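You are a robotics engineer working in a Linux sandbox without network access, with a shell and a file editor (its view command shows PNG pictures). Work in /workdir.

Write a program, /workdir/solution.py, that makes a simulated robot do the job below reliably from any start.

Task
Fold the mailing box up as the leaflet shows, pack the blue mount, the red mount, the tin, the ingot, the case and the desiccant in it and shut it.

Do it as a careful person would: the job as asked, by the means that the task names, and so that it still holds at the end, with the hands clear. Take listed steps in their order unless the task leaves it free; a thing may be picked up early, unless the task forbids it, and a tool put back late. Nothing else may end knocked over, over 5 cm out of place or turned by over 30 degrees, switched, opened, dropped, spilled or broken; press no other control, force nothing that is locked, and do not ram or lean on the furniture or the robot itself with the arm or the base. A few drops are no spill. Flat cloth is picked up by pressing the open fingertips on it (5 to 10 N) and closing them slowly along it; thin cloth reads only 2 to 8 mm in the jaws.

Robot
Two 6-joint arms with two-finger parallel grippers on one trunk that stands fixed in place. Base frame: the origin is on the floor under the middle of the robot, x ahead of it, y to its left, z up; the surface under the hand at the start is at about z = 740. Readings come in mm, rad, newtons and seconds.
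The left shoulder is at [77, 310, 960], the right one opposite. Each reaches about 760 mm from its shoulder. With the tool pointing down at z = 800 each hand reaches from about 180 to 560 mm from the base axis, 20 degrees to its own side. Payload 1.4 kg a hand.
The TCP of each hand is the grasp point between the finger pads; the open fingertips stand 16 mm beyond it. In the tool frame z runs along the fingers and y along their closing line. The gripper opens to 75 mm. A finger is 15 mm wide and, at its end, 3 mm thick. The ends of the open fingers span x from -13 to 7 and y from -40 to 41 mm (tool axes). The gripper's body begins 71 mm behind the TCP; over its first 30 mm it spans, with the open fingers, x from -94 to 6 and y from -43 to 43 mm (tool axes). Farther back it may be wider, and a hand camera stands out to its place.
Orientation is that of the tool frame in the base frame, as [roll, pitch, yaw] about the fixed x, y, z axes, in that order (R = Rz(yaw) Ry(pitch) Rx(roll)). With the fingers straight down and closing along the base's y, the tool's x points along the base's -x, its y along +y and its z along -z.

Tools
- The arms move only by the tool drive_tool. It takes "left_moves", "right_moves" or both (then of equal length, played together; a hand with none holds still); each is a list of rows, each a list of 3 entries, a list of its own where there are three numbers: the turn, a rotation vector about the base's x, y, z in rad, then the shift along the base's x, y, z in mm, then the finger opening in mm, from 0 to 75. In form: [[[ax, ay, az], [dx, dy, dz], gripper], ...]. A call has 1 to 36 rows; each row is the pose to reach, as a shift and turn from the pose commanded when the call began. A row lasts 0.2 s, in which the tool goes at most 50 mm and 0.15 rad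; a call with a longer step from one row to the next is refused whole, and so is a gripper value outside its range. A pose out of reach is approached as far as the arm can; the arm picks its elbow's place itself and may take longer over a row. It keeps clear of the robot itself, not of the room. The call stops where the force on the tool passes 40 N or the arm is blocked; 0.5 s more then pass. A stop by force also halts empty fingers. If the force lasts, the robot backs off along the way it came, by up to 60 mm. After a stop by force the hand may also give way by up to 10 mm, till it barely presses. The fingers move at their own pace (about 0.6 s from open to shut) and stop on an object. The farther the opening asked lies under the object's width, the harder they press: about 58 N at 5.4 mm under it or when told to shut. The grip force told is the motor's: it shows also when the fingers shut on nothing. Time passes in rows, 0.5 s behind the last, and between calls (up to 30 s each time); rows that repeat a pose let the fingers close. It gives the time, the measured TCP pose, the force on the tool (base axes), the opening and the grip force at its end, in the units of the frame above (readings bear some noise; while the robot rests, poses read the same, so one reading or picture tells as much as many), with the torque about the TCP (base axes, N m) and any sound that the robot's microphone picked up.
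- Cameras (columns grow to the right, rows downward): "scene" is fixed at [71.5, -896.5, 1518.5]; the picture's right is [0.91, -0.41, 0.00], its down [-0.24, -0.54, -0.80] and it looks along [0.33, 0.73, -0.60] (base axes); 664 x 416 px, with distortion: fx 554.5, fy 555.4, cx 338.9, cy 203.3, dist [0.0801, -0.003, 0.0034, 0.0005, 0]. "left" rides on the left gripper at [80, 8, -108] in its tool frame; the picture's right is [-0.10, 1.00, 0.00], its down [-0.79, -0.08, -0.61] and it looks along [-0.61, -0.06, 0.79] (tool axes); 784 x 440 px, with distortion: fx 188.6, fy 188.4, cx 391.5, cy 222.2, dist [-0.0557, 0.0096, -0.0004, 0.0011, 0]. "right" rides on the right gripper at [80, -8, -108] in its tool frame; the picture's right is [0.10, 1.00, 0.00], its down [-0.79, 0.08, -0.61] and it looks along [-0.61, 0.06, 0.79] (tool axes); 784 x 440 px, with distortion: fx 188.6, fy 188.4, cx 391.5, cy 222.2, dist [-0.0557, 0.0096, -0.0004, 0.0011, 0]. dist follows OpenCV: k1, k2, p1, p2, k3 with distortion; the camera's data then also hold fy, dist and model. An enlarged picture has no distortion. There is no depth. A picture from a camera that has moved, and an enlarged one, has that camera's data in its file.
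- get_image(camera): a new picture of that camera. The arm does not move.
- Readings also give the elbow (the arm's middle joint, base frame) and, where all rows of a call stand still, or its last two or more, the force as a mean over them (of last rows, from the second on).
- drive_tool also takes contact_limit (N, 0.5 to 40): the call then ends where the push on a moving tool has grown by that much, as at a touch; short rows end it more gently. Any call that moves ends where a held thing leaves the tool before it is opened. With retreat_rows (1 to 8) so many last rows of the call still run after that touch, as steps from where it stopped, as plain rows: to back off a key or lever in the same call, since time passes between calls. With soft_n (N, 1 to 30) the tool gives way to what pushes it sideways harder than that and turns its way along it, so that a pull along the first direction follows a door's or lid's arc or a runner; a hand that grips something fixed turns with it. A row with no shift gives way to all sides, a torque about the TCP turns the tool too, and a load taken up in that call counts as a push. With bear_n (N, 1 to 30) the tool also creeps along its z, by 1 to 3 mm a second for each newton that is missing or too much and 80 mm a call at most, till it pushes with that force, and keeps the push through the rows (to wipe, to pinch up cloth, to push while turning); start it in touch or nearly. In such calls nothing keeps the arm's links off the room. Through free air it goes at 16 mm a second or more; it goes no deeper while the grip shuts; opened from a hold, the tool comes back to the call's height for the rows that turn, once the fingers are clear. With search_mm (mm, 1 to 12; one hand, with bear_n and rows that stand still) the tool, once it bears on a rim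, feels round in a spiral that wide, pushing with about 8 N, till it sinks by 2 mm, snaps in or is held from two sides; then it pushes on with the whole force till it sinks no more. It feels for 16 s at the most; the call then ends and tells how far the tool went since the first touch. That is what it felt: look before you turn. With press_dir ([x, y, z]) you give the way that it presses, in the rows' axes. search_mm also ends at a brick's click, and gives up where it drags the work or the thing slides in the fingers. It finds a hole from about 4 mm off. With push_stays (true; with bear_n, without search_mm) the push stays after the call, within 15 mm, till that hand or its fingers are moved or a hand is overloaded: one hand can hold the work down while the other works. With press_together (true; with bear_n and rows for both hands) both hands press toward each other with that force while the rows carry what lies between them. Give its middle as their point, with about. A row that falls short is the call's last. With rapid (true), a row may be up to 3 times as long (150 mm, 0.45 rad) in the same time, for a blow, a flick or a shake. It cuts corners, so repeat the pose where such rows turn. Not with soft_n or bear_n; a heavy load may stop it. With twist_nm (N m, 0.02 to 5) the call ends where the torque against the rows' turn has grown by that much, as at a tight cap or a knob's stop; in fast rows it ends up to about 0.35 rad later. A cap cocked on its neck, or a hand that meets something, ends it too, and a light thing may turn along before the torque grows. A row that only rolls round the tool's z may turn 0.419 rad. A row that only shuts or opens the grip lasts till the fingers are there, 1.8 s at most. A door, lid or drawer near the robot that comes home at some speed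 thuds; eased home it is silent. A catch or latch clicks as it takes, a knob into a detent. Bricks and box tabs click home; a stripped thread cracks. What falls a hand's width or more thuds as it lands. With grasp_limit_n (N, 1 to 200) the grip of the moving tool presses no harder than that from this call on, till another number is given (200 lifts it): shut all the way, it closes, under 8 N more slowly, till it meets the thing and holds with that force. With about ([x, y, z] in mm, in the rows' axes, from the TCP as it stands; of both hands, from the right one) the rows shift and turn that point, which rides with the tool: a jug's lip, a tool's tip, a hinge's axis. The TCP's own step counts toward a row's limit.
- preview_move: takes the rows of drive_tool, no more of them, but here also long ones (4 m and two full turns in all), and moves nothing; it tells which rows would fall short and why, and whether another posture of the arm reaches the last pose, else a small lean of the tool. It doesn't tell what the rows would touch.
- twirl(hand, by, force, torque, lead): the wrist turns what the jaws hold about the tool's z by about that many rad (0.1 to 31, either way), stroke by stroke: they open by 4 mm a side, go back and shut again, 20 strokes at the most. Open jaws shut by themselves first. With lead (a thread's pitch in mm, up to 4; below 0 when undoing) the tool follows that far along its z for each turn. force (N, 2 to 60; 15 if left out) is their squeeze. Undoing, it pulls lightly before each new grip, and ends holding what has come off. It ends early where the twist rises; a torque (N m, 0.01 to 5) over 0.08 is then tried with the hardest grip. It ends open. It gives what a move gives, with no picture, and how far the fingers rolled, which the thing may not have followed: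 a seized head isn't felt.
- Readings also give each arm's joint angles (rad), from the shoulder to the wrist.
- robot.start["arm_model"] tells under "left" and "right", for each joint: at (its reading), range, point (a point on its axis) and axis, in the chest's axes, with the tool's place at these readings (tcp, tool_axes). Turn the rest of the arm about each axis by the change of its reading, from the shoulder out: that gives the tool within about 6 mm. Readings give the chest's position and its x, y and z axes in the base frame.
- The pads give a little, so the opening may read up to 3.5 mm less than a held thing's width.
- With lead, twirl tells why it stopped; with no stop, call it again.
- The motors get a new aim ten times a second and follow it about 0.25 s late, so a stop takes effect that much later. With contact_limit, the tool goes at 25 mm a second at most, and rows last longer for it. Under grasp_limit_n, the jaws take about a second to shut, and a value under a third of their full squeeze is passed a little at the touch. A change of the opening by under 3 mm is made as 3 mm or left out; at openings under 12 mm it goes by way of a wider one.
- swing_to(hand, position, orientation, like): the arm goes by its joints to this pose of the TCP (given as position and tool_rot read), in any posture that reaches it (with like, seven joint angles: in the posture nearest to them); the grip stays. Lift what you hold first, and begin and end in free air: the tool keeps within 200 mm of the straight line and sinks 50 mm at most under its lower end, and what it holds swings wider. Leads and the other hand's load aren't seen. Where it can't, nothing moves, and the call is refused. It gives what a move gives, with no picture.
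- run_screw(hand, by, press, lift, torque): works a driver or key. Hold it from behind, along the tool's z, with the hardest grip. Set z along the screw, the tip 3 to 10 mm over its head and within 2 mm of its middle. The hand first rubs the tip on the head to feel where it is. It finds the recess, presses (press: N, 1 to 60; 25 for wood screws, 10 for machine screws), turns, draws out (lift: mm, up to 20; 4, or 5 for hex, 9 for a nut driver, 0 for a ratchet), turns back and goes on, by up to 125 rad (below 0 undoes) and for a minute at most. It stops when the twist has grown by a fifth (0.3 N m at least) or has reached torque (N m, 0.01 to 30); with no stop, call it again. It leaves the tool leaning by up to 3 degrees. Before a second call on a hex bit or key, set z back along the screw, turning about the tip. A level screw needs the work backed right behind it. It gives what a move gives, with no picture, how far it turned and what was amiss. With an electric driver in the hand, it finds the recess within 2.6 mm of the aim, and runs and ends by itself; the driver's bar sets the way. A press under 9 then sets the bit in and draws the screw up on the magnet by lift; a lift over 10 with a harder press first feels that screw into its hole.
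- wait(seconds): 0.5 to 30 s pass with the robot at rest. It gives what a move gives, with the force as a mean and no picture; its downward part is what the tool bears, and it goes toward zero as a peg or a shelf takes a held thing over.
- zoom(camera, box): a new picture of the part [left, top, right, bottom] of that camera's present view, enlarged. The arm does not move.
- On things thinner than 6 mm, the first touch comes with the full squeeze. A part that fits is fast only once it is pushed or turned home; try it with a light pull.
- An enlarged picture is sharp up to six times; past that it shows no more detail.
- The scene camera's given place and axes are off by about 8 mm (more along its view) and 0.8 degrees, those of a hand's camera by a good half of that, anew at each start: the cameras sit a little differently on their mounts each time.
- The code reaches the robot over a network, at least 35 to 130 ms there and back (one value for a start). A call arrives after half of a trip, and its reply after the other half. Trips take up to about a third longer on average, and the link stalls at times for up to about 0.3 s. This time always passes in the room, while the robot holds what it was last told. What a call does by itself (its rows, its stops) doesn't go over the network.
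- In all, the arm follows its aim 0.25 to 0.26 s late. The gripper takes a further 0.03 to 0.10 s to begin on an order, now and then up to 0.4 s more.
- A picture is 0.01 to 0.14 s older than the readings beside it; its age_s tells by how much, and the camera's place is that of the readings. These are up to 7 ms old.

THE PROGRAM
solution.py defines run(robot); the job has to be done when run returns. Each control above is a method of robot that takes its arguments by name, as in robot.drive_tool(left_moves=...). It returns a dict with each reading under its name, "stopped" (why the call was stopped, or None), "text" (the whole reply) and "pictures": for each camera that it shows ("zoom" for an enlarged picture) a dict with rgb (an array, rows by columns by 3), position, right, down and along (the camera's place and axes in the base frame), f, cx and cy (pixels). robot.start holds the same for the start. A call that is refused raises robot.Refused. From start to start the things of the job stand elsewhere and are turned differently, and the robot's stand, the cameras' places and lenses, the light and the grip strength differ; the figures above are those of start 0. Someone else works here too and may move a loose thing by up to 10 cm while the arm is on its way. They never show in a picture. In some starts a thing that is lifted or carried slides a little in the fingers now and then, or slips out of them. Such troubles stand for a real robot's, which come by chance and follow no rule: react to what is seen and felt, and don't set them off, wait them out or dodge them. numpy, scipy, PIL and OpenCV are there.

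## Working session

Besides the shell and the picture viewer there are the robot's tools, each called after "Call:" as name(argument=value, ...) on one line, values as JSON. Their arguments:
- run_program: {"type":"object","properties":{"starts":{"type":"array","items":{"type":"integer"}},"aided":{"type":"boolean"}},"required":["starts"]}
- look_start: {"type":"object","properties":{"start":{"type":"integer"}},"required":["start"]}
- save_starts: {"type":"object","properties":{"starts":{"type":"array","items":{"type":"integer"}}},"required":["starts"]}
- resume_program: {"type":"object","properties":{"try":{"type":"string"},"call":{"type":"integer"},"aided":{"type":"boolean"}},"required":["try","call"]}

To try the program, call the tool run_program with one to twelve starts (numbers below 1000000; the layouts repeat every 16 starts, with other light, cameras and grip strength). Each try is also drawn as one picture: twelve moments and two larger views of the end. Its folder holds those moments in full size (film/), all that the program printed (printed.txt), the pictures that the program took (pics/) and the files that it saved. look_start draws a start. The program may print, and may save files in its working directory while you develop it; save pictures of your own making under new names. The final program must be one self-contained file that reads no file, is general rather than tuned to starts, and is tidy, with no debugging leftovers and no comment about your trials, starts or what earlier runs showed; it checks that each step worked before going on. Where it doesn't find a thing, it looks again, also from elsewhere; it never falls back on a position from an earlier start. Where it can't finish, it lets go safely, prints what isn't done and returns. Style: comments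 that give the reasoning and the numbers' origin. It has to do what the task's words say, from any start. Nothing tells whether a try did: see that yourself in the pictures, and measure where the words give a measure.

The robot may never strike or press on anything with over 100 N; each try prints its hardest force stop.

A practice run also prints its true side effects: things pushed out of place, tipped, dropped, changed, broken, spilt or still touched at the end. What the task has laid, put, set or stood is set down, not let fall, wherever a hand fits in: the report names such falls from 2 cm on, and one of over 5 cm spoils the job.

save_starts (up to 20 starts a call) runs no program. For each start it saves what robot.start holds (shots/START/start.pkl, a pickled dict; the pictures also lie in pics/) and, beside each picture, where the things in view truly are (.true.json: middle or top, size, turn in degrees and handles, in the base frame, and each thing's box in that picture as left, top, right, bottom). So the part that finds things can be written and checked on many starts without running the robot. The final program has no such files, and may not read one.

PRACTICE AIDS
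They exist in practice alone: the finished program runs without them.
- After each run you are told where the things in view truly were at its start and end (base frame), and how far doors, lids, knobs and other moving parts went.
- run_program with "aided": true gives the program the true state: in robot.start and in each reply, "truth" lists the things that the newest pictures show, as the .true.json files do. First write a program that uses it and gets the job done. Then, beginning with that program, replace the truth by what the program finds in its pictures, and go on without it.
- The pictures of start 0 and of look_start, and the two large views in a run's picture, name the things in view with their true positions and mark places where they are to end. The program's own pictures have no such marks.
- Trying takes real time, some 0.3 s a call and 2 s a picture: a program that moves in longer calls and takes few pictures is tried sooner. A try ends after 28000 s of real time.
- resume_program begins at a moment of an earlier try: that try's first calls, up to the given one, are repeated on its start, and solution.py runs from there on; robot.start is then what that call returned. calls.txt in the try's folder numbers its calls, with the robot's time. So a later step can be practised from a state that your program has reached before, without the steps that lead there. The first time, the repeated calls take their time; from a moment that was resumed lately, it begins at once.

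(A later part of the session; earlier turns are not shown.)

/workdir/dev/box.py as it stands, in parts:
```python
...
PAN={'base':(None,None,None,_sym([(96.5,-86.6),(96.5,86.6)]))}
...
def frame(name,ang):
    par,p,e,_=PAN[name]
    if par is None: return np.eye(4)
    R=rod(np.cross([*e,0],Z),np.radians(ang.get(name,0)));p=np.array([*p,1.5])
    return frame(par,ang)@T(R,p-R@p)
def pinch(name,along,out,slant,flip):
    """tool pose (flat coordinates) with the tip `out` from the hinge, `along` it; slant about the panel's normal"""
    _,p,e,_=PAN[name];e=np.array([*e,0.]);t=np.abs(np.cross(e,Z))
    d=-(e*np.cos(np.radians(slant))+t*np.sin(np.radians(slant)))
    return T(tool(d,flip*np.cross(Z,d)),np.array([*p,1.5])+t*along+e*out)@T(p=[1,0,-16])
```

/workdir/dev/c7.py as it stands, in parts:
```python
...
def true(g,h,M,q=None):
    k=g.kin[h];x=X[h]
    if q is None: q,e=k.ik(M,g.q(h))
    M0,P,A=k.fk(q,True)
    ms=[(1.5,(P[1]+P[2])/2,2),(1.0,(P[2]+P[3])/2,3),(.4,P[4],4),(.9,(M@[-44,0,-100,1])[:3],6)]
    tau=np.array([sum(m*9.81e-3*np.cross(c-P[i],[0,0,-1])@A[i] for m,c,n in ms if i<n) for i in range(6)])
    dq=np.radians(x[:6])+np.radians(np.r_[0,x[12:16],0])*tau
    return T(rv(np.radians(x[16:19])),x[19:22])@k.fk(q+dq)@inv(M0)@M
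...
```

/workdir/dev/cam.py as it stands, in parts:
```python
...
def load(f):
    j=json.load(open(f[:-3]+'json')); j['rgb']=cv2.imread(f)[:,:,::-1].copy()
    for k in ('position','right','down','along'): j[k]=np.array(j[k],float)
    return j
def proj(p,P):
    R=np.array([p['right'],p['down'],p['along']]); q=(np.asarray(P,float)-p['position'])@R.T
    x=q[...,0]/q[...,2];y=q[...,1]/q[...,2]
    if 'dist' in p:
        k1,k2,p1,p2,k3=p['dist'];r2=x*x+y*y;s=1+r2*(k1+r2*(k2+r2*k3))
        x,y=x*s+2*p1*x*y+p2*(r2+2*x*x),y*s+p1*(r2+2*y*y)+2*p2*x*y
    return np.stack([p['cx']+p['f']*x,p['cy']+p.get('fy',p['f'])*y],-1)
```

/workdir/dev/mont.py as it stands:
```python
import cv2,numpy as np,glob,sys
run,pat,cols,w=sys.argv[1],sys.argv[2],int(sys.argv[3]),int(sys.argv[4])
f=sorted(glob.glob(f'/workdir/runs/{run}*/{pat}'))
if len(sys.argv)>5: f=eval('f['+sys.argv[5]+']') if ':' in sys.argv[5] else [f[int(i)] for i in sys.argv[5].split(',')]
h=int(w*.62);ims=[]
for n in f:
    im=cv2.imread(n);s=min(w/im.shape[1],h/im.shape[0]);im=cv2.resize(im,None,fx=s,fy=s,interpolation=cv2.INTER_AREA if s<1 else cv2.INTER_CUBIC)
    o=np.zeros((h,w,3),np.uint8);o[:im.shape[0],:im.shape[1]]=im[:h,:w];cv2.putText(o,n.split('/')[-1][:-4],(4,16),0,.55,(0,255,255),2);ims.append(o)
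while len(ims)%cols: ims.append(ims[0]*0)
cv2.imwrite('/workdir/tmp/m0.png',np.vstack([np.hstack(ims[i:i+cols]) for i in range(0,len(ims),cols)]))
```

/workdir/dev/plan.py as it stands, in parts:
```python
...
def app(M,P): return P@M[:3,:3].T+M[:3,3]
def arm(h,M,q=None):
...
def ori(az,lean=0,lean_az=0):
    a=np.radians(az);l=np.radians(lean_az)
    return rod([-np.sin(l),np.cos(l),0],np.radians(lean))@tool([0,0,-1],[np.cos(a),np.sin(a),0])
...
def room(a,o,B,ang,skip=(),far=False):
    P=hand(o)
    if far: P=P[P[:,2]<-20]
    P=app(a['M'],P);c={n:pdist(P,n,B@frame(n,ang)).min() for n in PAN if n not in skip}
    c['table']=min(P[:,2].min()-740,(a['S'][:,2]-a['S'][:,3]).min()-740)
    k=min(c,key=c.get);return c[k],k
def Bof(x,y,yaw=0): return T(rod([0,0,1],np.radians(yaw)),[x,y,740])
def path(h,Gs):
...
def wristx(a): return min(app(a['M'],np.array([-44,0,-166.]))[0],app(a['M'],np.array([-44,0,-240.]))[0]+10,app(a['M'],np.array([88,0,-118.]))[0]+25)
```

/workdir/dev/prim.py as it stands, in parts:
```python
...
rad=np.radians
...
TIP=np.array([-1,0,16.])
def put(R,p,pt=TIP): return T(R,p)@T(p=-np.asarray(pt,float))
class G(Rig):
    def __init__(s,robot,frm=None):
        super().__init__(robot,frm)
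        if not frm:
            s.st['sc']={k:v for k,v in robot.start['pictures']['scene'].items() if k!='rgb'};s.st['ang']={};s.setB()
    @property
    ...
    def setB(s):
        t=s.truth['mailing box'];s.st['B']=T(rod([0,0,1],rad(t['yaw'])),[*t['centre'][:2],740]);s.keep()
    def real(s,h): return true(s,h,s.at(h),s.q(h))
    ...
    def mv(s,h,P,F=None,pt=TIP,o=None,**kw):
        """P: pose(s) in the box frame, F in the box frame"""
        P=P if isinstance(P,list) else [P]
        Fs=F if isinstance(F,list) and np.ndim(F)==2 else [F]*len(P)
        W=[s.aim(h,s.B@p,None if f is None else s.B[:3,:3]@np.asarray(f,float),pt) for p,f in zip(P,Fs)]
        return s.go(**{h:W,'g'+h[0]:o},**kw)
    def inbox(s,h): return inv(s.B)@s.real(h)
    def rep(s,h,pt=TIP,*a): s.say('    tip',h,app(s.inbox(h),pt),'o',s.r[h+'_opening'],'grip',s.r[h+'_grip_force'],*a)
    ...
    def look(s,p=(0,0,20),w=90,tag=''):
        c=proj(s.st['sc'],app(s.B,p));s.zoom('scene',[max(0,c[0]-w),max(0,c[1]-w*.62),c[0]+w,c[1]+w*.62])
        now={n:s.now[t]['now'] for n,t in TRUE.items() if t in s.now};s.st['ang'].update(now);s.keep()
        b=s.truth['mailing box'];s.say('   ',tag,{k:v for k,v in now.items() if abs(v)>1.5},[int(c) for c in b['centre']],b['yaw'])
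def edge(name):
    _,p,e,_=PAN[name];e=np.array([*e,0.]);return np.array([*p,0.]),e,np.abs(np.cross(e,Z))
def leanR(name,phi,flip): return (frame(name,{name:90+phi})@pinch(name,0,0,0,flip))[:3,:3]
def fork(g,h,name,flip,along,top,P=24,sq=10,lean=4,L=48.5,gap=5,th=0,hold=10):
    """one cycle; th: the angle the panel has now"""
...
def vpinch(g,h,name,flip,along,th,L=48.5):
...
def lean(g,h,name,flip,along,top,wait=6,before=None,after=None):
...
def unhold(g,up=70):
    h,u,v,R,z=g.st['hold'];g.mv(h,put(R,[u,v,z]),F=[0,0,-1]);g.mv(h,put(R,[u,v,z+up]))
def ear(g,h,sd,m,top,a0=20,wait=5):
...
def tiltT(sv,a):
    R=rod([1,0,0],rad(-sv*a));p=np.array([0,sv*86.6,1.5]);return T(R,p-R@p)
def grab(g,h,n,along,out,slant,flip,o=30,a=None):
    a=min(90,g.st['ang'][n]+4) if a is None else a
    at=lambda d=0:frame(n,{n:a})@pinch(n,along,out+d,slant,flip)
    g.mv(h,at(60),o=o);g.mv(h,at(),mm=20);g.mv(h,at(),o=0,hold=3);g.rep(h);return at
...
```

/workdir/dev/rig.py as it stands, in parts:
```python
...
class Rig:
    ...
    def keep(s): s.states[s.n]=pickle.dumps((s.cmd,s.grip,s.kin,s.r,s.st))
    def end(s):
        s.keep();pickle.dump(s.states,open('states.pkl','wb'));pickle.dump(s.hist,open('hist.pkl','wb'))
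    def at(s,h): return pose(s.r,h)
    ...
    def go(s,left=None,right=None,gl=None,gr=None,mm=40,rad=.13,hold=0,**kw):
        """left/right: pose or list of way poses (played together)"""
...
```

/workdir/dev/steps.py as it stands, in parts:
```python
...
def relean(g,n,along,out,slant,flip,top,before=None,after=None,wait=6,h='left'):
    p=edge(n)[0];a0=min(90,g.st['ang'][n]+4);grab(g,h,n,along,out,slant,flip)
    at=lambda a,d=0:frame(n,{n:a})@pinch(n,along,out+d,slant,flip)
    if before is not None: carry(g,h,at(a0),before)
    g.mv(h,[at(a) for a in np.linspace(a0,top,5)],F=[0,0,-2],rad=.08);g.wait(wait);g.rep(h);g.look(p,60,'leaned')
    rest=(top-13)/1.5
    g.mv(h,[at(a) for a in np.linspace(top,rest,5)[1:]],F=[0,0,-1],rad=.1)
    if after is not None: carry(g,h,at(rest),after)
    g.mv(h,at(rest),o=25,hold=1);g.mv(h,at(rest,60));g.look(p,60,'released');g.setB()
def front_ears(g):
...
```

Call:
resume_program(try="046_start7", call=208, aided=true)

```text
start 7: the program ran to its end; ended at 394 s after 17 calls; force stops 0; side effects: none; picture: runs/047_start7/film.png
truly, at the start (base frame, mm): mailing box middle [468.0, 92.0, 741.0], turned -3.0 degrees; blue mount middle [373.0, -186.0, 749.0], turned -61.0 degrees; mailing box inside top [468.0, 94.0, 743.0], turned -3.0 degrees; red mount middle [502.0, -272.0, 749.0], turned -158.0 degrees; tin middle [481.0, -377.0, 750.0], turned 49.0 degrees; ingot middle [696.0, -197.0, 748.0], turned -62.0 degrees; case middle [607.0, -236.0, 749.0], turned 175.0 degrees; desiccant middle [401.0, -302.0, 751.0], turned 25.0 degrees; mailing box left front ear middle [342.0, -14.0, 741.0], turned to -0.0 degrees (shut 90.0, open 0.0); mailing box left side middle [348.0, 99.0, 741.0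], turned to 0.0 degrees (shut 90.0, open 0.0); mailing box left back ear middle [354.0, 209.0, 741.0], turned to 0.0 degrees (shut 90.0, open 0.0); mailing box front wall middle [463.0, -18.0, 741.0], turned to -0.0 degrees (shut 90.0, open 0.0); mailing box wall top middle [461.0, -45.0, 741.0], turned to -0.0 degrees (shut 90.0, open 0.0); mailing box inner wall middle [460.0, -72.0, 741.0], turned to 0.0 degrees (shut 90.0, open 0.0); mailing box back wall middle [474.0, 203.0, 741.0], turned to -0.0 degrees (shut 90.0, open 0.0); mailing box left lid wing middle [369.0, 317.0, 741.0], turned to 0.0 degrees (shut 90.0, open 0.0)
truly, at the end (base frame, mm): mailing box middle [402.0, 139.0, 742.0], turned 0.0 degrees; blue mount middle [373.0, -186.0, 749.0], turned -61.0 degrees; mailing box inside top [402.0, 140.0, 743.0], turned 0.0 degrees; red mount middle [502.0, -272.0, 749.0], turned -158.0 degrees; tin middle [481.0, -377.0, 750.0], turned 49.0 degrees; ingot middle [696.0, -197.0, 748.0], turned -62.0 degrees; case middle [607.0, -236.0, 749.0], turned 175.0 degrees; desiccant middle [401.0, -302.0, 751.0], turned 25.0 degrees; mailing box wall top middle [402.0, 55.0, 790.0], turned to 80.5 degrees (shut 90.0, open 0.0); mailing box inner wall middle [402.0, 59.0, 767.0], turned to 98.5 degrees (shut 90.0, open 0.0); mailing box front wall middle [402.0, 52.0, 766.0], turned to 89.5 degrees (shut 90.0, open 0.0); mailing box left front ear middle [334.0, 55.0, 766.0], turned to 89.6 degrees (shut 90.0, open 0.0); mailing box back wall middle [401.0, 249.0, 742.0], turned to -0.1 degrees (shut 90.0, open 0.0); mailing box left side middle [305.0, 138.0, 766.0], turned to 88.7 degrees (shut 90.0, open 0.0); mailing box right side middle [499.0, 139.0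, 766.0], turned to 88.7 degrees (shut 90.0, open 0.0); mailing box right back ear middle [502.0, 249.0, 765.0], turned to -9.8 degrees (shut 90.0, open 0.0)
truly, parts that move: mailing box left front ear turns from 90 (shut) to 0 (open) degrees: -0 at the start, -0 to 89.6 on the way, 89.6 at the end; mailing box left side turns from 90 (shut) to 0 (open) degrees: 0 at the start, 0 to 88.7 on the way, 88.7 at the end; mailing box left back ear turns from 90 (shut) to 0 (open) degrees: 0 at the start, -7.1 to 0 on the way, -7.1 at the end; mailing box front wall turns from 90 (shut) to 0 (open) degrees: -0 at the start, -0 to 89.7 on the way, 89.5 at the end; mailing box wall top turns from 90 (shut) to 0 (open) degrees: -0 at the start, -0 to 80.5 on the way, 80.5 at the end; mailing box inner wall turns from 90 (shut) to 0 (open) degrees: 0 at the start, 0 to 104.8 on the way, 98.5 at the end; mailing box back wall turns from 90 (shut) to 0 (open) degrees: -0 at the start, -0.2 to 0.3 on the way, -0.1 at the end; mailing box left lid wing turns from 90 (shut) to 0 (open) degrees: 0 at the start, 0 to 0 on the way, 0 at the end
```

```bash
cd /workdir; cat runs/047_start7/log.txt | cut -c1-250; python3 dev/mont.py 047 'pics/*zoom.png' 3 560 -3:
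```

```text
[209] go l at[402.7 197.3 756.6] err[ 0.5 -0.1  4.8] [-0.8  0.1  0.3] F[-5.6, 0.0, 2.9] o0.0 
[210] go l at[401.4 194.8 870.8] err[-2.2 -1.5 -4.3] [-0.2  0.  -0.1] F[-0.9, 0.8, -2.5] o0.0 
[211] go r at[402.8  54.1 839.1] err[ 1.7 -2.2 -3.4] [-0.4  0.1 -0.5] F[6.5, 8.8, 0.2] o50.5 
[212] go r at[402.7  56.1 824.4] err[ 1.6 -1.5  2. ] [ 0.1 -0.5 -0.2] F[-7.5, -11.2, 0.7] o50.5 
[212]     tip right [  1.7 -83.5  61.9] o 50.5 grip 0.0
[213] go r at[399.8  54.3 812.9] err[4.1 0.3 9.7] [ 0.2 -1.  -0.3] F[-1.6, -2.3, 2.5] o50.3 
[213]     tip right [ -1.4 -85.6  50.6] o 50.3 grip 0.0
[214]     3 {'near side': 88.6, 'near front ear': 89.6, 'near back ear': -7.1, 'far side': 88.8, 'front wall': 89.6, 'wall top': 76.1, 'inner wall': 102.8} [402, 139, 741] 0.0
[215] go r at[398.6  54.8 811.2] err[16.  10.5 33. ] [ 2.7 -4.2  0.1] F[-0.1, -1.2, 9.3] o50.3 
[215]     tip right [ -2.8 -85.   49. ] o 50.3 grip 0.0
[216]     10 {'near side': 88.7, 'near front ear': 89.6, 'near back ear': -7.1, 'far side': 88.7, 'front wall': 89.5, 'wall top': 79.7, 'inner wall': 99.3} [402, 139, 741] 0.0
[217] go r at[397.1  54.4 808.7] err[34.8 25.7 63.8] [ 6.3 -8.4  0.1] F[-0.6, -1.2, 18.8] o50.2  heard: click, click
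[217]     tip right [ -4.6 -85.3  46.7] o 50.2 grip 0.1
[218]     20 {'near side': 88.7, 'near front ear': 89.6, 'near back ear': -7.1, 'far side': 88.7, 'front wall': 89.5, 'wall top': 80.5, 'inner wall': 98.5} [402, 139, 742] 0.0
[219] go r at[394.6  52.1 803.8] err[54.2 40.9 89.1] [ 10.1 -11.7  -0.1] F[0.1, -3.0, 26.4] o50.2 
[219]     tip right [ -7.6 -87.3  42.1] o 50.2 grip 0.0
[220]     30 {'near side': 88.7, 'near front ear': 89.6, 'near back ear': -7.1, 'far side': 88.7, 'front wall': 89.5, 'wall top': 80.5, 'inner wall': 98.5} [402, 139, 742] 0.0
[221] go r at[399.9  54.3 813.4] err[ 2.4 -0.9  6.5] [ 0.2 -0.1 -0.4] F[9.9, 12.1, 1.6] o50.5 
[222] go r at[399.9  55.7 845.6] err[-1.2 -1.5 -6.9] [-0.4  0.8 -0.2] F[-0.5, -1.2, -2.8] o50.5 
[223]     off {'near side': 88.7, 'near front ear': 89.6, 'near back ear': -7.1, 'far side': 88.7, 'front wall': 89.5, 'wall top': 80.5, 'inner wall': 98.5} [402, 139, 742] 0.0
[225]     later {'near side': 88.7, 'near front ear': 89.6, 'far side': 88.7, 'far back ear': -9.8, 'front wall': 89.5, 'wall top': 80.5, 'inner wall': 98.5} [402, 139, 742] 0.0
```

View /workdir/tmp/m0.png

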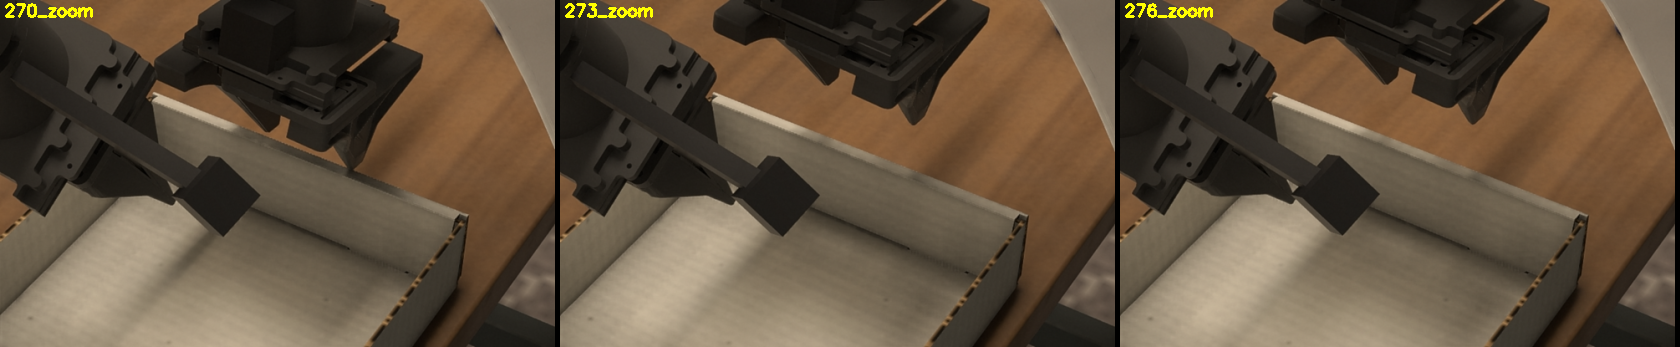

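```bash
cd /workdir; cat >> dev/steps.py <<'E'
def front_roll(g,h='right'):
    L=lambda tag:g.look((0,-90,50),70,tag)
    S=rod([0,1,0],rad(-8));lead=lambda o:TIP+[0,o/2,0]
    def P(v,z,l,o): return put(S@ori(180,l,-90),[0,v,z],lead(o))
    g.mv(h,[P(-215,90,30,4),P(-205,25,30,4)],o=4)
    W=((-160,28,30,4,1,0),(-135,50,25,20,2,0),(-105,68,15,36,3,0),(-92,73,8,36,3,0))
    g.mv(h,[P(*w[:4]) for w in W],F=[[0,*w[4:]] for w in W],o=[w[3] for w in W],pt=lead(36),mm=10,rad=.05);g.rep(h,lead(36));L('up')
    for ph,F,r in ((15,6,26),(30,7,27),(50,7,28),(70,7,30),(90,7,33)):
        c,s=np.cos(rad(ph)),np.sin(rad(ph));o=36
        g.mv(h,P(-86.6+r*s-4*c,49.6+r*c+1.5*s,5,o),F=[0,F*c,-F*s],pt=lead(o),mm=6,hold=2);g.rep(h,lead(o));L((ph,F))
    for v,z,o,fv,fz in ((-55,50,38,-2.5,-7),(-54,45,38,-2,-11),(-55,38,35,-1,-14),(-58,28,31,0,-14),(-62,18,27,0,-10)):
        g.mv(h,P(v,z,0,o),F=[0,fv,fz],pt=lead(o),o=[o],mm=6,rad=.05,hold=2);g.rep(h,lead(o),app(g.inbox(h),lead(-o)));L((v,z,o))
        if app(g.inbox(h),lead(o))[2]<15: break
    g.mv(h,put(S@ori(180),[0,-83,6]),o=[8],F=[0,0,-6],mm=3,hold=3);g.rep(h);L('shut')
    g.go(gr=25,hold=3);g.mv(h,put(S@ori(180),[0,-83,80]))
    unhold(g,120);R=ori(270,8,-130)
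    g.mv(h,put(R,[0,-83,80]),o=50);g.mv(h,put(R,[0,-82,60]))
    for F in (3,10,20): g.mv(h,put(R,[0,-82,52]),F=[0,0,-F],mm=8,hold=2)
    g.mv(h,put(R,[0,-82,52]),F=[0,0,-2]);g.mv(h,put(R,[0,-82,90]));L('off')
FW=put(rod([0,1,0],rad(-8))@ori(180),[0,-83.3,22])
def grip_front(g,h='right'):
    g.mv(h,T(p=[0,0,60])@FW,o=35);g.mv(h,FW,mm=20);g.mv(h,FW,o=0,hold=3);g.mv(h,FW,F=[0,0,-5]);g.rep(h)
def free_front(g,h='right'):
    g.mv(h,FW);g.mv(h,FW,o=35,hold=2);g.mv(h,T(p=[0,0,60])@FW)
E
cat > dev/exp.py <<'E'
from steps import *
def run(robot):
    g=G(robot,('047',225))
    try: main(g)
    except Short: pass
    finally: g.end()
def main(g):
    g.setB();g.mv('left',put(ori(180),[-50,150,130]));grip_front(g)
    for sd in ('near','far'): ear(g,'left',sd,'back',147,a0=0)
    free_front(g);g.mv('right',put(ori(180,20,-90),[-20,-300,140]))
    h='left';g.mv(h,put(ori(150),[-50,50,130]));at=grab(g,h,'near side',30,22,-32,1);tilt(g,h,at,1,88)
    g.mv(h,at(),o=25,hold=1);g.mv(h,at(60));g.look((0,100,60),130,'released');g.setB()
E
cat > tmp/s6.py <<'E'
import sys;sys.path.insert(0,'/workdir/dev')
from plan import *
def tilt(sv,a):
    R=rod([1,0,0],np.radians(-sv*a));p=np.array([0,sv*86.6,1.5]);return T(R,p-R@p)
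ang={n:90 for n in PAN if 'side' in n or 'ear' in n or n in('front wall','wall top','inner wall')}
for x,y,yaw in ((400,139,0),(400,60,0)):
  B=Bof(x,y,yaw);print(x,y,yaw)
  for n in ('near side','far side'):
   for flip in (1,-1):
    o=[]
    for sl in (0,-15,-30,-45):
      best=0;why=''
      for top in range(50,100,10):
        A=range(0,top+1,10);P=path('left',[B@tilt(1,a)@frame(n,ang)@pinch(n,20,22,sl,flip) for a in A])
        if P is None or min(p['mg'] for p in P)<8 or min(map(wristx,P))<225: why='arm';break
        rm=min(room(p,3,B@tilt(1,a),{**ang,'back wall':a},skip=(n,)) for p,a in zip(P,A))
        if rm[0]<2: why=rm[1];break
        best=top
      o.append((best,why))
    print('  ',n,flip,o)
E
python3 tmp/s6.py
```

```text
400 139 0
   near side 1 [(50, 'arm'), (70, 'arm'), (0, 'front wall'), (0, 'inner wall')]
   near side -1 [(0, 'arm'), (0, 'arm'), (0, 'arm'), (0, 'arm')]
   far side 1 [(70, 'arm'), (80, 'arm'), (0, 'arm'), (0, 'arm')]
   far side -1 [(60, 'arm'), (70, 'arm'), (0, 'arm'), (0, 'arm')]
400 60 0
   near side 1 [(50, 'near wing'), (70, 'near wing'), (0, 'front wall'), (0, 'arm')]
   near side -1 [(0, 'arm'), (0, 'arm'), (0, 'arm'), (0, 'arm')]
   far side 1 [(0, 'arm'), (0, 'arm'), (0, 'arm'), (0, 'arm')]
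   far side -1 [(70, 'arm'), (0, 'arm'), (0, 'arm'), (0, 'arm')]
```

```bash
cd /workdir; sed -i "s/grab(g,h,'near side',30,22,-32,1);tilt(g,h,at,1,88)/grab(g,h,'near side',20,22,-15,1);tilt(g,h,at,1,68)/" dev/exp.py
```

```text
(no output)
```

Call:
resume_program(try="047_start7", call=225, aided=true)

```text
start 7: the program ran to its end; ended at 414 s after 10 calls; force stops 0; side effects: rt box front is still touched; rt box inner is still touched; rt box left back ear is still touched; picture: runs/048_start7/film.png
truly, at the start (base frame, mm): mailing box middle [468.0, 92.0, 741.0], turned -3.0 degrees; blue mount middle [373.0, -186.0, 749.0], turned -61.0 degrees; mailing box inside top [468.0, 94.0, 743.0], turned -3.0 degrees; red mount middle [502.0, -272.0, 749.0], turned -158.0 degrees; tin middle [481.0, -377.0, 750.0], turned 49.0 degrees; ingot middle [696.0, -197.0, 748.0], turned -62.0 degrees; case middle [607.0, -236.0, 749.0], turned 175.0 degrees; desiccant middle [401.0, -302.0, 751.0], turned 25.0 degrees; mailing box left front ear middle [342.0, -14.0, 741.0], turned to -0.0 degrees (shut 90.0, open 0.0); mailing box left side middle [348.0, 99.0, 741.0], turned to 0.0 degrees (shut 90.0, open 0.0); mailing box left back ear middle [354.0, 209.0, 741.0], turned to 0.0 degrees (shut 90.0, open 0.0); mailing box front wall middle [463.0, -18.0, 741.0], turned to -0.0 degrees (shut 90.0, open 0.0); mailing box wall top middle [461.0, -45.0, 741.0], turned to -0.0 degrees (shut 90.0, open 0.0); mailing box inner wall middle [460.0, -72.0, 741.0], turned to 0.0 degrees (shut 90.0, open 0.0); mailing box back wall middle [474.0, 203.0, 741.0], turned to -0.0 degrees (shut 90.0, open 0.0); mailing box left lid wing middle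 [369.0, 317.0, 741.0], turned to 0.0 degrees (shut 90.0, open 0.0)
truly, at the end (base frame, mm): mailing box middle [399.0, 140.0, 743.0], turned 2.0 degrees; blue mount middle [373.0, -186.0, 749.0], turned -61.0 degrees; mailing box inside top [399.0, 141.0, 744.0], turned 2.0 degrees; red mount middle [502.0, -272.0, 749.0], turned -158.0 degrees; tin middle [481.0, -377.0, 750.0], turned 49.0 degrees; ingot middle [696.0, -197.0, 748.0], turned -62.0 degrees; case middle [607.0, -236.0, 749.0], turned 175.0 degrees; desiccant middle [401.0, -302.0, 751.0], turned 25.0 degrees; mailing box wall top middle [401.0, 56.0, 790.0], turned to 80.3 degrees (shut 90.0, open 0.0); mailing box inner wall middle [401.0, 59.0, 767.0], turned to 100.1 degrees (shut 90.0, open 0.0); mailing box front wall middle [402.0, 53.0, 766.0], turned to 89.6 degrees (shut 90.0, open 0.0); mailing box left back ear middle [325.0, 213.0, 768.0], turned to 105.9 degrees (shut 90.0, open 0.0); mailing box left front ear middle [334.0, 54.0, 766.0], turned to 89.9 degrees (shut 90.0, open 0.0); mailing box back wall middle [395.0, 250.0, 743.0], turned to -0.8 degrees (shut 90.0, open 0.0); mailing box left side middle [302.0, 136.0, 767.0], turned to 88.4 degrees (shut 90.0, open 0.0); mailing box right side middle [496.0, 143.0, 767.0], turned to 88.8 degrees (shut 90.0, open 0.0)
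truly, parts that move: mailing box left front ear turns from 90 (shut) to 0 (open) degrees: -0 at the start, -0 to 89.9 on the way, 89.9 at the end; mailing box left side turns from 90 (shut) to 0 (open) degrees: 0 at the start, 0 to 88.7 on the way, 88.4 at the end; mailing box left back ear turns from 90 (shut) to 0 (open) degrees: 0 at the start, -7.1 to 105.9 on the way, 105.9 at the end; mailing box front wall turns from 90 (shut) to 0 (open) degrees: -0 at the start, -0 to 89.6 on the way, 89.6 at the end; mailing box wall top turns from 90 (shut) to 0 (open) degrees: -0 at the start, -0 to 80.5 on the way, 80.3 at the end; mailing box inner wall turns from 90 (shut) to 0 (open) degrees: 0 at the start, 0 to 103.2 on the way, 100.1 at the end; mailing box back wall turns from 90 (shut) to 0 (open) degrees: -0 at the start, -0.8 to 0.2 on the way, -0.8 at the end; mailing box left lid wing turns from 90 (shut) to 0 (open) degrees: 0 at the start, 0 to 0.1 on the way, 0.1 at the end
```

```bash
cd /workdir; grep -v '] go' runs/048_start7/log.txt | cut -c1-290; python3 dev/mont.py 048 'pics/*zoom.png' 4 420 -8:
```

```text
[230]     tip right [ -0.8 -81.3  23.1] o 8.7 grip 53.8
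[232]     tip left [-98.  125.7  31.1] o 36.0 grip 0.1
[233]     tip left [-98.9 126.4  30. ] o 2.4 grip 54.4
[234]     pinched {'near side': 88.5, 'near front ear': 89.7, 'front wall': 89.6, 'wall top': 80.5, 'inner wall': 99.9} [402, 138, 742] 0.0
[235] SHORT 
left hand out of reach, approached as far as the arm can: row 18 (row 18: the arm would meet the other arm; short by 3.0 mm and 0.087 rad)
right_position: [396.9, 60.2, 784.0]
right_tool_rot: [3.138, 0.169, -3.063]
right_contact_force: [-0.4, 1.4, 5
```

View /workdir/tmp/m0.png

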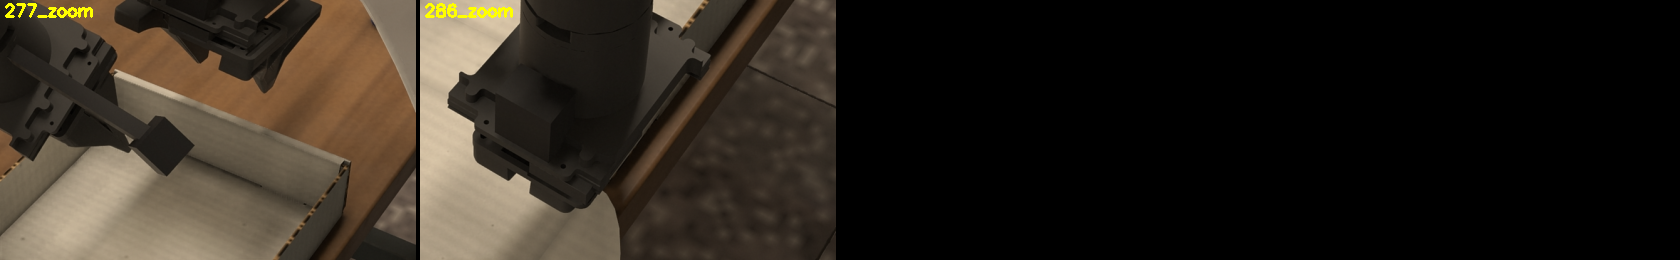

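```bash
cd /workdir; python3 - <<'E'
import json
for t in (lambda d:d if isinstance(d,list) else d['things'] if 'things' in d else d)(json.load(open('shots/7/pics/000_scene.true.json'))):
    if any(k in t['name'] for k in ('lid','back wall','inside')) or t['name']=='mailing box': print(t)
E
cat > tmp/s7.py <<'E'
import sys;sys.path.insert(0,'/workdir/dev')
from plan import *
ang={n:90 for n in PAN if 'side' in n or 'ear' in n or n in('front wall','wall top','inner wall')}
for x,y,yaw,bw in ((400,139,0,38),(400,60,0,38),(400,60,0,15)):
  B=Bof(x,y,yaw);print(x,y,yaw,bw)
  for n,su in (('near wing',-1),('far wing',1)):
   res=[]
   for flip in (1,-1):
    for sl in (-30,-45,-60,-75,-90):
     for along,out in ((45,24),(55,26)):
      A=[0,30,60,90,120,140,150,155];best=None
      for k in range(len(A),4,-1):
        an=[{**ang,'back wall':bw,n:a} for a in A[:k]]
        P=path('left',[B@frame(n,a)@pinch(n,along,out,-sl,flip) for a in an])
        if P is None or min(p['mg'] for p in P)<5: continue
        rm=min(room(p,3,B,a,skip=(n,)) for p,a in zip(P,an))
        if rm[0]<0: continue
        res.append((A[k-1],round(rm[0]),rm[1],round(min(p['mg'] for p in P)),round(min(map(wristx,P))),flip,-sl,along));break
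   print('  ',n,*sorted(res)[::-1][:5],sep='\n      ')
E
time python3 tmp/s7.py
```

```text
{'name': 'mailing box', 'centre': [468.0, 92.0, 741.0], 'size': [193.0, 173.0, 3.0], 'yaw': -3.0, 'tilt': 0, 'foot_top_z': [740.0, 743.0], 'box': [284, 198, 400, 276]}
{'name': 'mailing box inside', 'top': [468.0, 94.0, 743.0], 'size': [166.0, 136.0], 'yaw': -3.0}
{'name': 'mailing box back wall', 'centre': [474.0, 203.0, 741.0], 'moves': 'turns', 'axis': [1.0, -0.05, 0.0], 'pivot': [473.0, 179.0, 741.0], 'now': -0.0, 'shut_open': [90.0, 0.0], 'box': [268, 236, 354, 290]}
{'name': 'mailing box left lid wing', 'centre': [369.0, 317.0, 741.0], 'handles': [[356.0, 329.0, 741.0]], 'moves': 'turns', 'axis': [0.05, 1.0, 0.0], 'pivot': [388.0, 313.0, 741.0], 'now': 0.0, 'shut_open': [90.0, 0.0], 'box': [283, 291, 341, 353]}
400 139 0 38
  
      near wing
      (120, 16, 'lid', 8, 91, -1, 30, 55)
      (120, 14, 'lid', 9, 93, -1, 30, 45)
      (120, 14, 'flap', 10, 141, -1, 45, 55)
      (120, 10, 'flap', 12, 143, -1, 45, 45)
      (120, 1, 'flap', 12, 162, -1, 60, 55)
  
      far wing
400 60 0 38
  
      near wing
      (120, 14, 'flap', 13, 141, -1, 45, 55)
      (120, 10, 'flap', 11, 143, -1, 45, 45)
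      (120, 1, 'flap', 18, 162, -1, 60, 55)
  
      far wing
400 60 0 15
  
      near wing
      (120, 16, 'table', 5, 91, -1, 30, 55)
      (120, 14, 'flap', 12, 141, -1, 45, 55)
      (120, 13, 'table', 6, 93, -1, 30, 45)
      (120, 10, 'flap', 11, 143, -1, 45, 45)
      (120, 1, 'flap', 15, 162, -1, 60, 55)
  
      far wing
real	0m15.961s
user	0m15.962s
sys	0m0.152s
```

```bash
cd /workdir; cat > tmp/s7.py <<'E'
import sys;sys.path.insert(0,'/workdir/dev')
from plan import *
ang={n:90 for n in PAN if 'side' in n or 'ear' in n or n in('front wall','wall top','inner wall')}
def walk(h,Gs):
    p=path(h,Gs[:1])
    if p is None: return []
    for G in Gs[1:]:
        a=arm(h,G,p[-1]['q'])
        if a['e']>1: break
        p.append(a)
    return p
for x,y,yaw,bw in ((400,139,0,88),(400,139,0,65),(370,100,0,88)):
  B=Bof(x,y,yaw);print(x,y,yaw,bw)
  for n,su in (('near wing',-1),('far wing',1)):
   res=[]
   for flip in (1,-1):
    for sl in (45,60,75,90):
     for along,out in ((48,28),):
      A=[15,40,65,90,120,130,140,150,160]
      an=[{**ang,'back wall':bw,n:a} for a in A]
      P=walk('left',[B@frame(n,a)@pinch(n,along,out,sl,flip) for a in an])
      if not P: continue
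      rm=[room(p,3,B,a,skip=(n,)) for p,a in zip(P,an)]
      print('   ',n,flip,sl,'to',A[len(P)-1],'mg',[round(p['mg']) for p in P],'room',[round(r[0]) for r in rm[4:]],rm[-1][1],round(min(map(wristx,P))))
E
time python3 tmp/s7.py
```

```text
400 139 0 88
    near wing 1 45 to 90 mg [7, 34, 17, 1] room [] lid 86
    near wing -1 45 to 65 mg [28, 34, 5] room [] lid 145
    near wing -1 60 to 65 mg [38, 33, 19] room [] flap 166
    near wing -1 75 to 90 mg [34, 29, 23, 6] room [] flap 189
    near wing -1 90 to 90 mg [24, 24, 24, 17] room [] flap 219
400 139 0 65
    near wing -1 45 to 90 mg [19, 28, 36, 17] room [] lid 145
    near wing -1 60 to 120 mg [32, 37, 35, 23, 3] room [-1] flap 166
    near wing -1 75 to 130 mg [36, 35, 30, 25, 12, 3] room [-1, -1] lid 189
    near wing -1 90 to 140 mg [23, 24, 24, 24, 20, 10, 0] room [-1, -1, -1] lid 219
370 100 0 88
    near wing 1 45 to 65 mg [24, 25, 10] room [] lid 56
    near wing 1 60 to 90 mg [17, 27, 17, 7] room [] lid 101
    near wing 1 75 to 160 mg [4, 26, 21, 16, 11, 9, 8, 8, 8] room [15, 10, 2, -1, -1] flap 156
    near wing -1 45 to 40 mg [32, 19] room [] lid 115
    near wing -1 60 to 65 mg [38, 26, 7] room [] flap 136
    near wing -1 75 to 65 mg [32, 27, 20] room [] flap 159
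    near wing -1 90 to 90 mg [24, 24, 24, 6] room [] flap 189
real	0m2.321s
user	0m2.458s
sys	0m0.052s
```

```bash
cd /workdir; cat dev/cam.py; cat > tmp/top2.py <<'E'
import sys;sys.path.insert(0,'/workdir/dev')
from cam import *
import pickle,cv2,numpy as np
s=.36;X0,X1,Y0,Y1=50,850,-520,860
xs=np.arange(X1,X0,-1/s);ys=np.arange(Y1,Y0,-1/s);Yg,Xg=np.meshgrid(ys,xs);P=np.stack([Xg,Yg,Xg*0+740],-1).reshape(-1,3)
T=[]
for i in range(16):
    c=pickle.load(open(f'/workdir/shots/{i}/start.pkl','rb'))['pictures']['scene'];uv=proj(c,P).reshape(len(xs),len(ys),2).astype('f4')
    im=cv2.remap(np.ascontiguousarray(c['rgb'][...,::-1]),uv[...,0],uv[...,1],cv2.INTER_LINEAR)
    for x in (300,550): cv2.line(im,(0,int((X1-x)*s)),(999,int((X1-x)*s)),(0,255,255),1)
    for y in (-200,0,200,400,600): cv2.line(im,(int((Y1-y)*s),0),(int((Y1-y)*s),999),(255,255,0) if y else (0,0,255),1)
    cv2.putText(im,str(i),(3,14),0,.5,(255,255,255),2);T.append(im)
cv2.imwrite('/workdir/tmp/m0.png',np.vstack([np.hstack(T[4*r:4*r+4]) for r in range(4)]))
E
python3 tmp/top2.py
```

```text
import cv2,numpy as np,json
def load(f):
    j=json.load(open(f[:-3]+'json')); j['rgb']=cv2.imread(f)[:,:,::-1].copy()
    for k in ('position','right','down','along'): j[k]=np.array(j[k],float)
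    return j
def proj(p,P):
    R=np.array([p['right'],p['down'],p['along']]); q=(np.asarray(P,float)-p['position'])@R.T
    x=q[...,0]/q[...,2];y=q[...,1]/q[...,2]
    if 'dist' in p:
        k1,k2,p1,p2,k3=p['dist'];r2=x*x+y*y;s=1+r2*(k1+r2*(k2+r2*k3))
        x,y=x*s+2*p1*x*y+p2*(r2+2*x*x),y*s+p1*(r2+2*y*y)+2*p2*x*y
    return np.stack([p['cx']+p['f']*x,p['cy']+p.get('fy',p['f'])*y],-1)
```

View /workdir/tmp/m0.png

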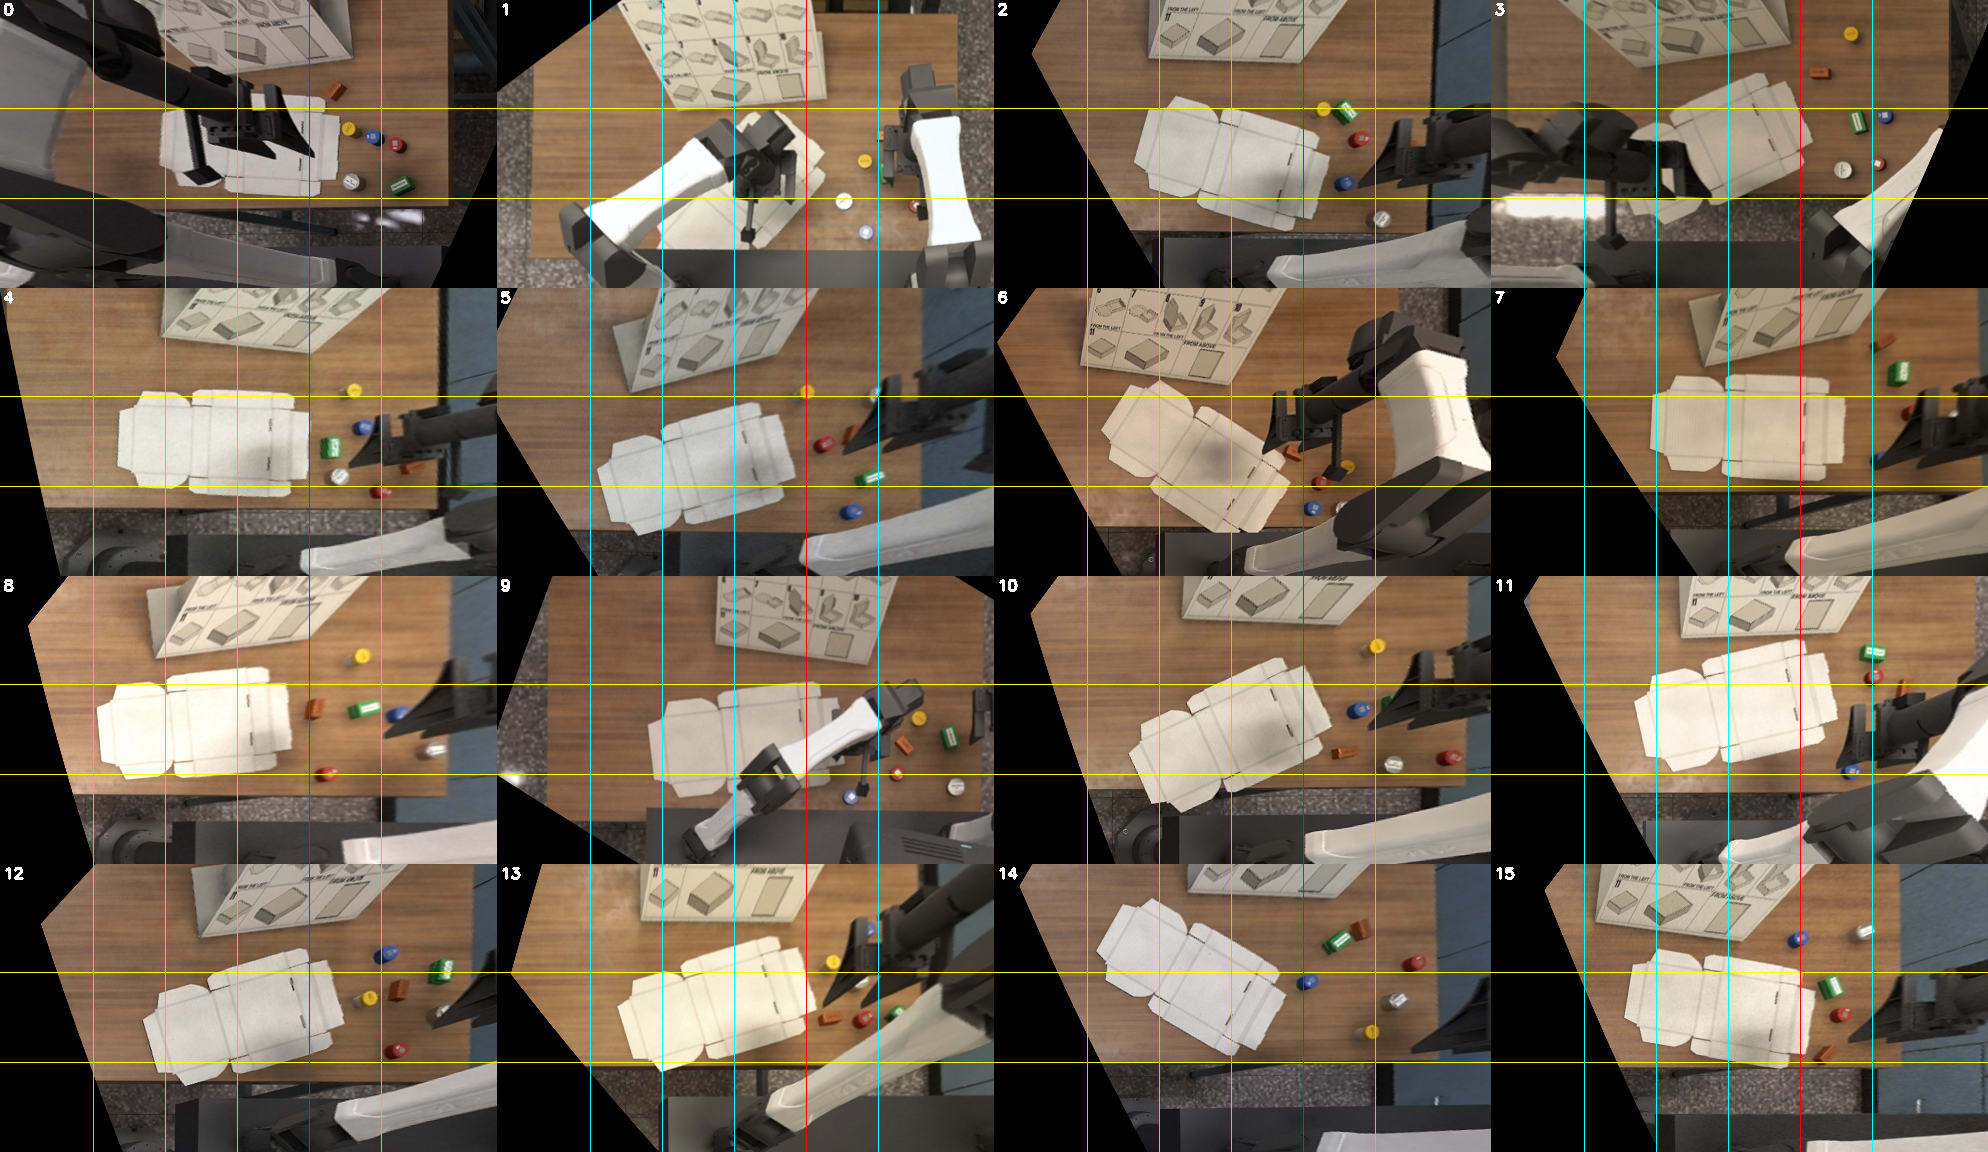

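```bash
cd /workdir; cat > tmp/s8.py <<'E'
import sys;sys.path.insert(0,'/workdir/dev')
from plan import *
from prim import put,leanR,edge,TIP,tiltT
from multiprocessing import Pool
ang={n:90 for n in PAN if 'side' in n or 'ear' in n or n in('front wall','wall top','inner wall')}
def walk(h,Gs):
    p=path(h,Gs[:1])
    if p is None: return []
    for G in Gs[1:]:
        a=arm(h,G,p[-1]['q'])
        if a['e']>1: break
        p.append(a)
    return p
def foot(B):
    P=app(B,np.array([[u,v,0] for u in (-98,98) for v in (-60,337)]+[[u,v,0] for u in (-133,133) for v in (184,275)]));return round(P[:,0].max()),round(P[:,1].min()),round(app(B,np.array([0,100,0]))[0])
def job(k):
    name,x,y,yaw=k;B=Bof(x,y,yaw)@T(p=[0,-215,0]);p,e,t=edge(name);fk=[];ln=[]
    for flip in (1,-1):
        P=walk('left',[B@put(leanR(name,f,flip),p+t*10+e*10+[0,0,3]) for f in (-4,12,30)])
        if len(P)==3: fk.append((round(min(a['mg'] for a in P)),round(min(map(wristx,P))),flip))
        for sl in (-30,-15,0,15,30):
            A=[90,120,140,148,154];P=walk('left',[B@frame(name,{name:a})@pinch(name,10,20,sl,flip) for a in A])
            if len(P)<4: continue
            rm=min(room(a,3,B,{name:t_},skip=(name,),far=True)[0] for a,t_ in zip(P,A))
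            if rm>0 and min(map(wristx,P))>225: ln.append((A[len(P)-1],round(min(a['mg'] for a in P[:4])),round(rm),flip,sl))
    return k,foot(B),fk,sorted(ln,key=lambda l:-l[1])[:2]
K_=[('near wing',x,y,yaw) for x,y,yaw in ((400,350,0),(400,300,20),(400,240,25),(380,480,-20),(400,480,-30),(400,550,-10),(400,550,-25),(370,550,0))]+[('far wing',x,y,0) for x,y in ((370,350),(400,350),(370,450))]+[('flap',x,y,0) for x,y in ((370,350),(400,350),(370,450))]
with Pool(2) as p:
    for r in p.map(job,K_): print(*r)
def tj(k):
    x,y,yaw=k;B=Bof(x,y,yaw);o=[]
    for n in ('near side','far side'):
     for flip in (1,-1):
      for sl in (0,-12,-24):
       for al in (0,45):
        A=[0,20,40,60,70,80,85,90];P=walk('left',[B@tiltT(1,a)@frame(n,ang)@pinch(n,al,24,sl,flip) for a in A]);b=0
        for p,a in zip(P,A):
            if p['mg']<6 or wristx(p)<225 or room(p,3,B@tiltT(1,a),{**ang,'back wall':a},skip=(n,))[0]<2: break
            b=a
        o.append((b,n,flip,sl,al))
    return k,sorted(o)[::-1][:4]
with Pool(2) as p:
    for r in p.map(tj,[(400,139,0),(370,139,0),(370,139,-20),(400,139,-20),(400,200,0),(400,200,20)]): print(*r)
E
time python3 tmp/s8.py
```

```text
('near wing', 400, 350, 0) (533, 75, 400) [(24, 285, 1), (29, 285, -1)] []
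('near wing', 400, 300, 20) (586, 8, 439) [(31, 286, 1), (11, 274, -1)] []
('near wing', 400, 240, 25) (605, -51, 449) [(33, 282, 1)] [(148, 8, 9, 1, 30)]
('near wing', 380, 480, -20) (526, 188, 341) [(31, 273, -1)] [(148, 5, 14, -1, -15)]
('near wing', 400, 480, -30) (546, 193, 342) [(31, 289, -1)] [(154, 11, 4, -1, -15)]
('near wing', 400, 550, -10) (541, 262, 380) [(19, 296, -1)] [(148, 7, 9, -1, -30)]
('near wing', 400, 550, -25) (546, 259, 351) [(24, 290, -1)] [(148, 6, 14, -1, -15)]
('near wing', 370, 550, 0) (503, 275, 370) [(22, 255, -1)] [(148, 2, 9, -1, -30)]
('far wing', 370, 350, 0) (503, 75, 370) [(38, 355, 1), (25, 355, -1)] [(148, 14, 16, 1, 0), (148, 12, 14, -1, 15)]
('far wing', 400, 350, 0) (533, 75, 400) [(32, 385, 1), (26, 385, -1)] [(154, 20, 6, 1, 0), (154, 18, 4, -1, 15)]
('far wing', 370, 450, 0) (503, 175, 370) [(32, 355, 1), (10, 355, -1)] [(148, 8, 3, -1, -15), (148, 5, 9, 1, -30)]
('flap', 370, 350, 0) (503, 75, 370) [(48, 316, -1)] [(154, 31, 6, -1, 0), (154, 30, 4, -1, -15)]
('flap', 400, 350, 0) (533, 75, 400) [(44, 346, -1)] [(154, 30, 4, -1, -15), (154, 30, 6, -1, 0)]
('flap', 370, 450, 0) (503, 175, 370) [(39, 316, -1)] [(154, 39, 4, -1, -15), (154, 31, 6, -1, 0)]
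(400, 139, 0) [(85, 'far side', -1, -24, 45), (80, 'far side', 1, -12, 0), (80, 'far side', 1, -24, 45), (70, 'near side', 1, -12, 0)]
(370, 139, 0) [(80, 'far side', 1, -12, 0), (80, 'far side', -1, -24, 45), (80, 'far side', -1, -24, 0), (70, 'near side', 1, -24, 45)]
(370, 139, -20) [(85, 'near side', -1, -24, 0), (70, 'near side', -1, -12, 0), (60, 'near side', -1, 0, 0), (60, 'near side', -1, -24, 45)]
(400, 139, -20) [(80, 'near side', -1, -24, 0), (70, 'near side', -1, -12, 0), (60, 'near side', -1, 0, 0), (60, 'near side', -1, -24, 45)]
(400, 200, 0) [(80, 'far side', 1, -24, 45), (70, 'near side', -1, -12, 0), (70, 'far side', 1, -12, 45), (70, 'far side', 1, -12, 0)]
(400, 200, 20) [(90, 'far side', -1, -24, 0), (85, 'far side', -1, -24, 45), (80, 'far side', -1, -12, 0), (70, 'near side', 1, -12, 0)]
real	0m6.909s
user	0m12.491s
sys	0m0.406s
```

```bash
cd /workdir; python3 - <<'E'
s=open('dev/prim.py').read()
s=s.replace("""[*t['centre'][:2],740]);s.keep()""","""[*t['centre'][:2],740])@T(p=[0,-86.6*(1-np.sqrt(1-min(1,max(0,t['centre'][2]-741.5)/86.6)**2)),0]);s.keep()""")
open('dev/prim.py','w').write(s)
E
cat >> dev/steps.py <<'E'
def stopper(g,h='right'):
    R=ori(270,45,-95);g.mv(h,put(R,[0,-125,70]),o=70);g.mv(h,put(R,[0,-115,18]));g.mv(h,put(R,[0,-94.5,18]),mm=8);g.rep(h)
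def unstop(g,h='right'):
    R=ori(270,45,-95);g.mv(h,[put(R,[0,-120,25]),put(ori(230,20,-90),[-20,-300,140])])
def back_tilt(g,h='left'):
    g.mv(h,put(ori(150),[50,50,130]));at=grab(g,h,'far side',45,24,-24,-1);tilt(g,h,at,1,84,back=47)
    g.mv(h,tiltT(1,47)@at(),o=25,hold=1);g.mv(h,tiltT(1,47)@at(60));g.look((0,100,60),130,'released');g.setB()
def raise_flat(g,n,flip,along,L,h='left'):
    for k in range(4):
        th=g.st['ang'].get(n,0)
        if th>=22: break
        fork(g,h,n,flip,along,30,L=L,th=max(th,0))
    vpinch(g,h,n,flip,along,g.st['ang'][n],L)
def Lof(x,y,yaw=0): return Bof(x,y,yaw)@T(p=[0,-215,0])
E
cat > dev/exp.py <<'E'
from steps import *
def run(robot):
    g=G(robot,('047',225))
    try: main(g)
    except Short: pass
    finally: g.end()
def main(g):
    g.setB();g.mv('left',put(ori(180),[-50,150,130]));stopper(g)
    for sd in ('near','far'): ear(g,'left',sd,'back',147,a0=0)
    unstop(g);back_tilt(g)
    g.mv('left',put(ori(180),[60,220,130]))
    raise_flat(g,'far wing',1,10,40.5);lean(g,'left','far wing',1,10,152)
E
```

```text
(no output)
```

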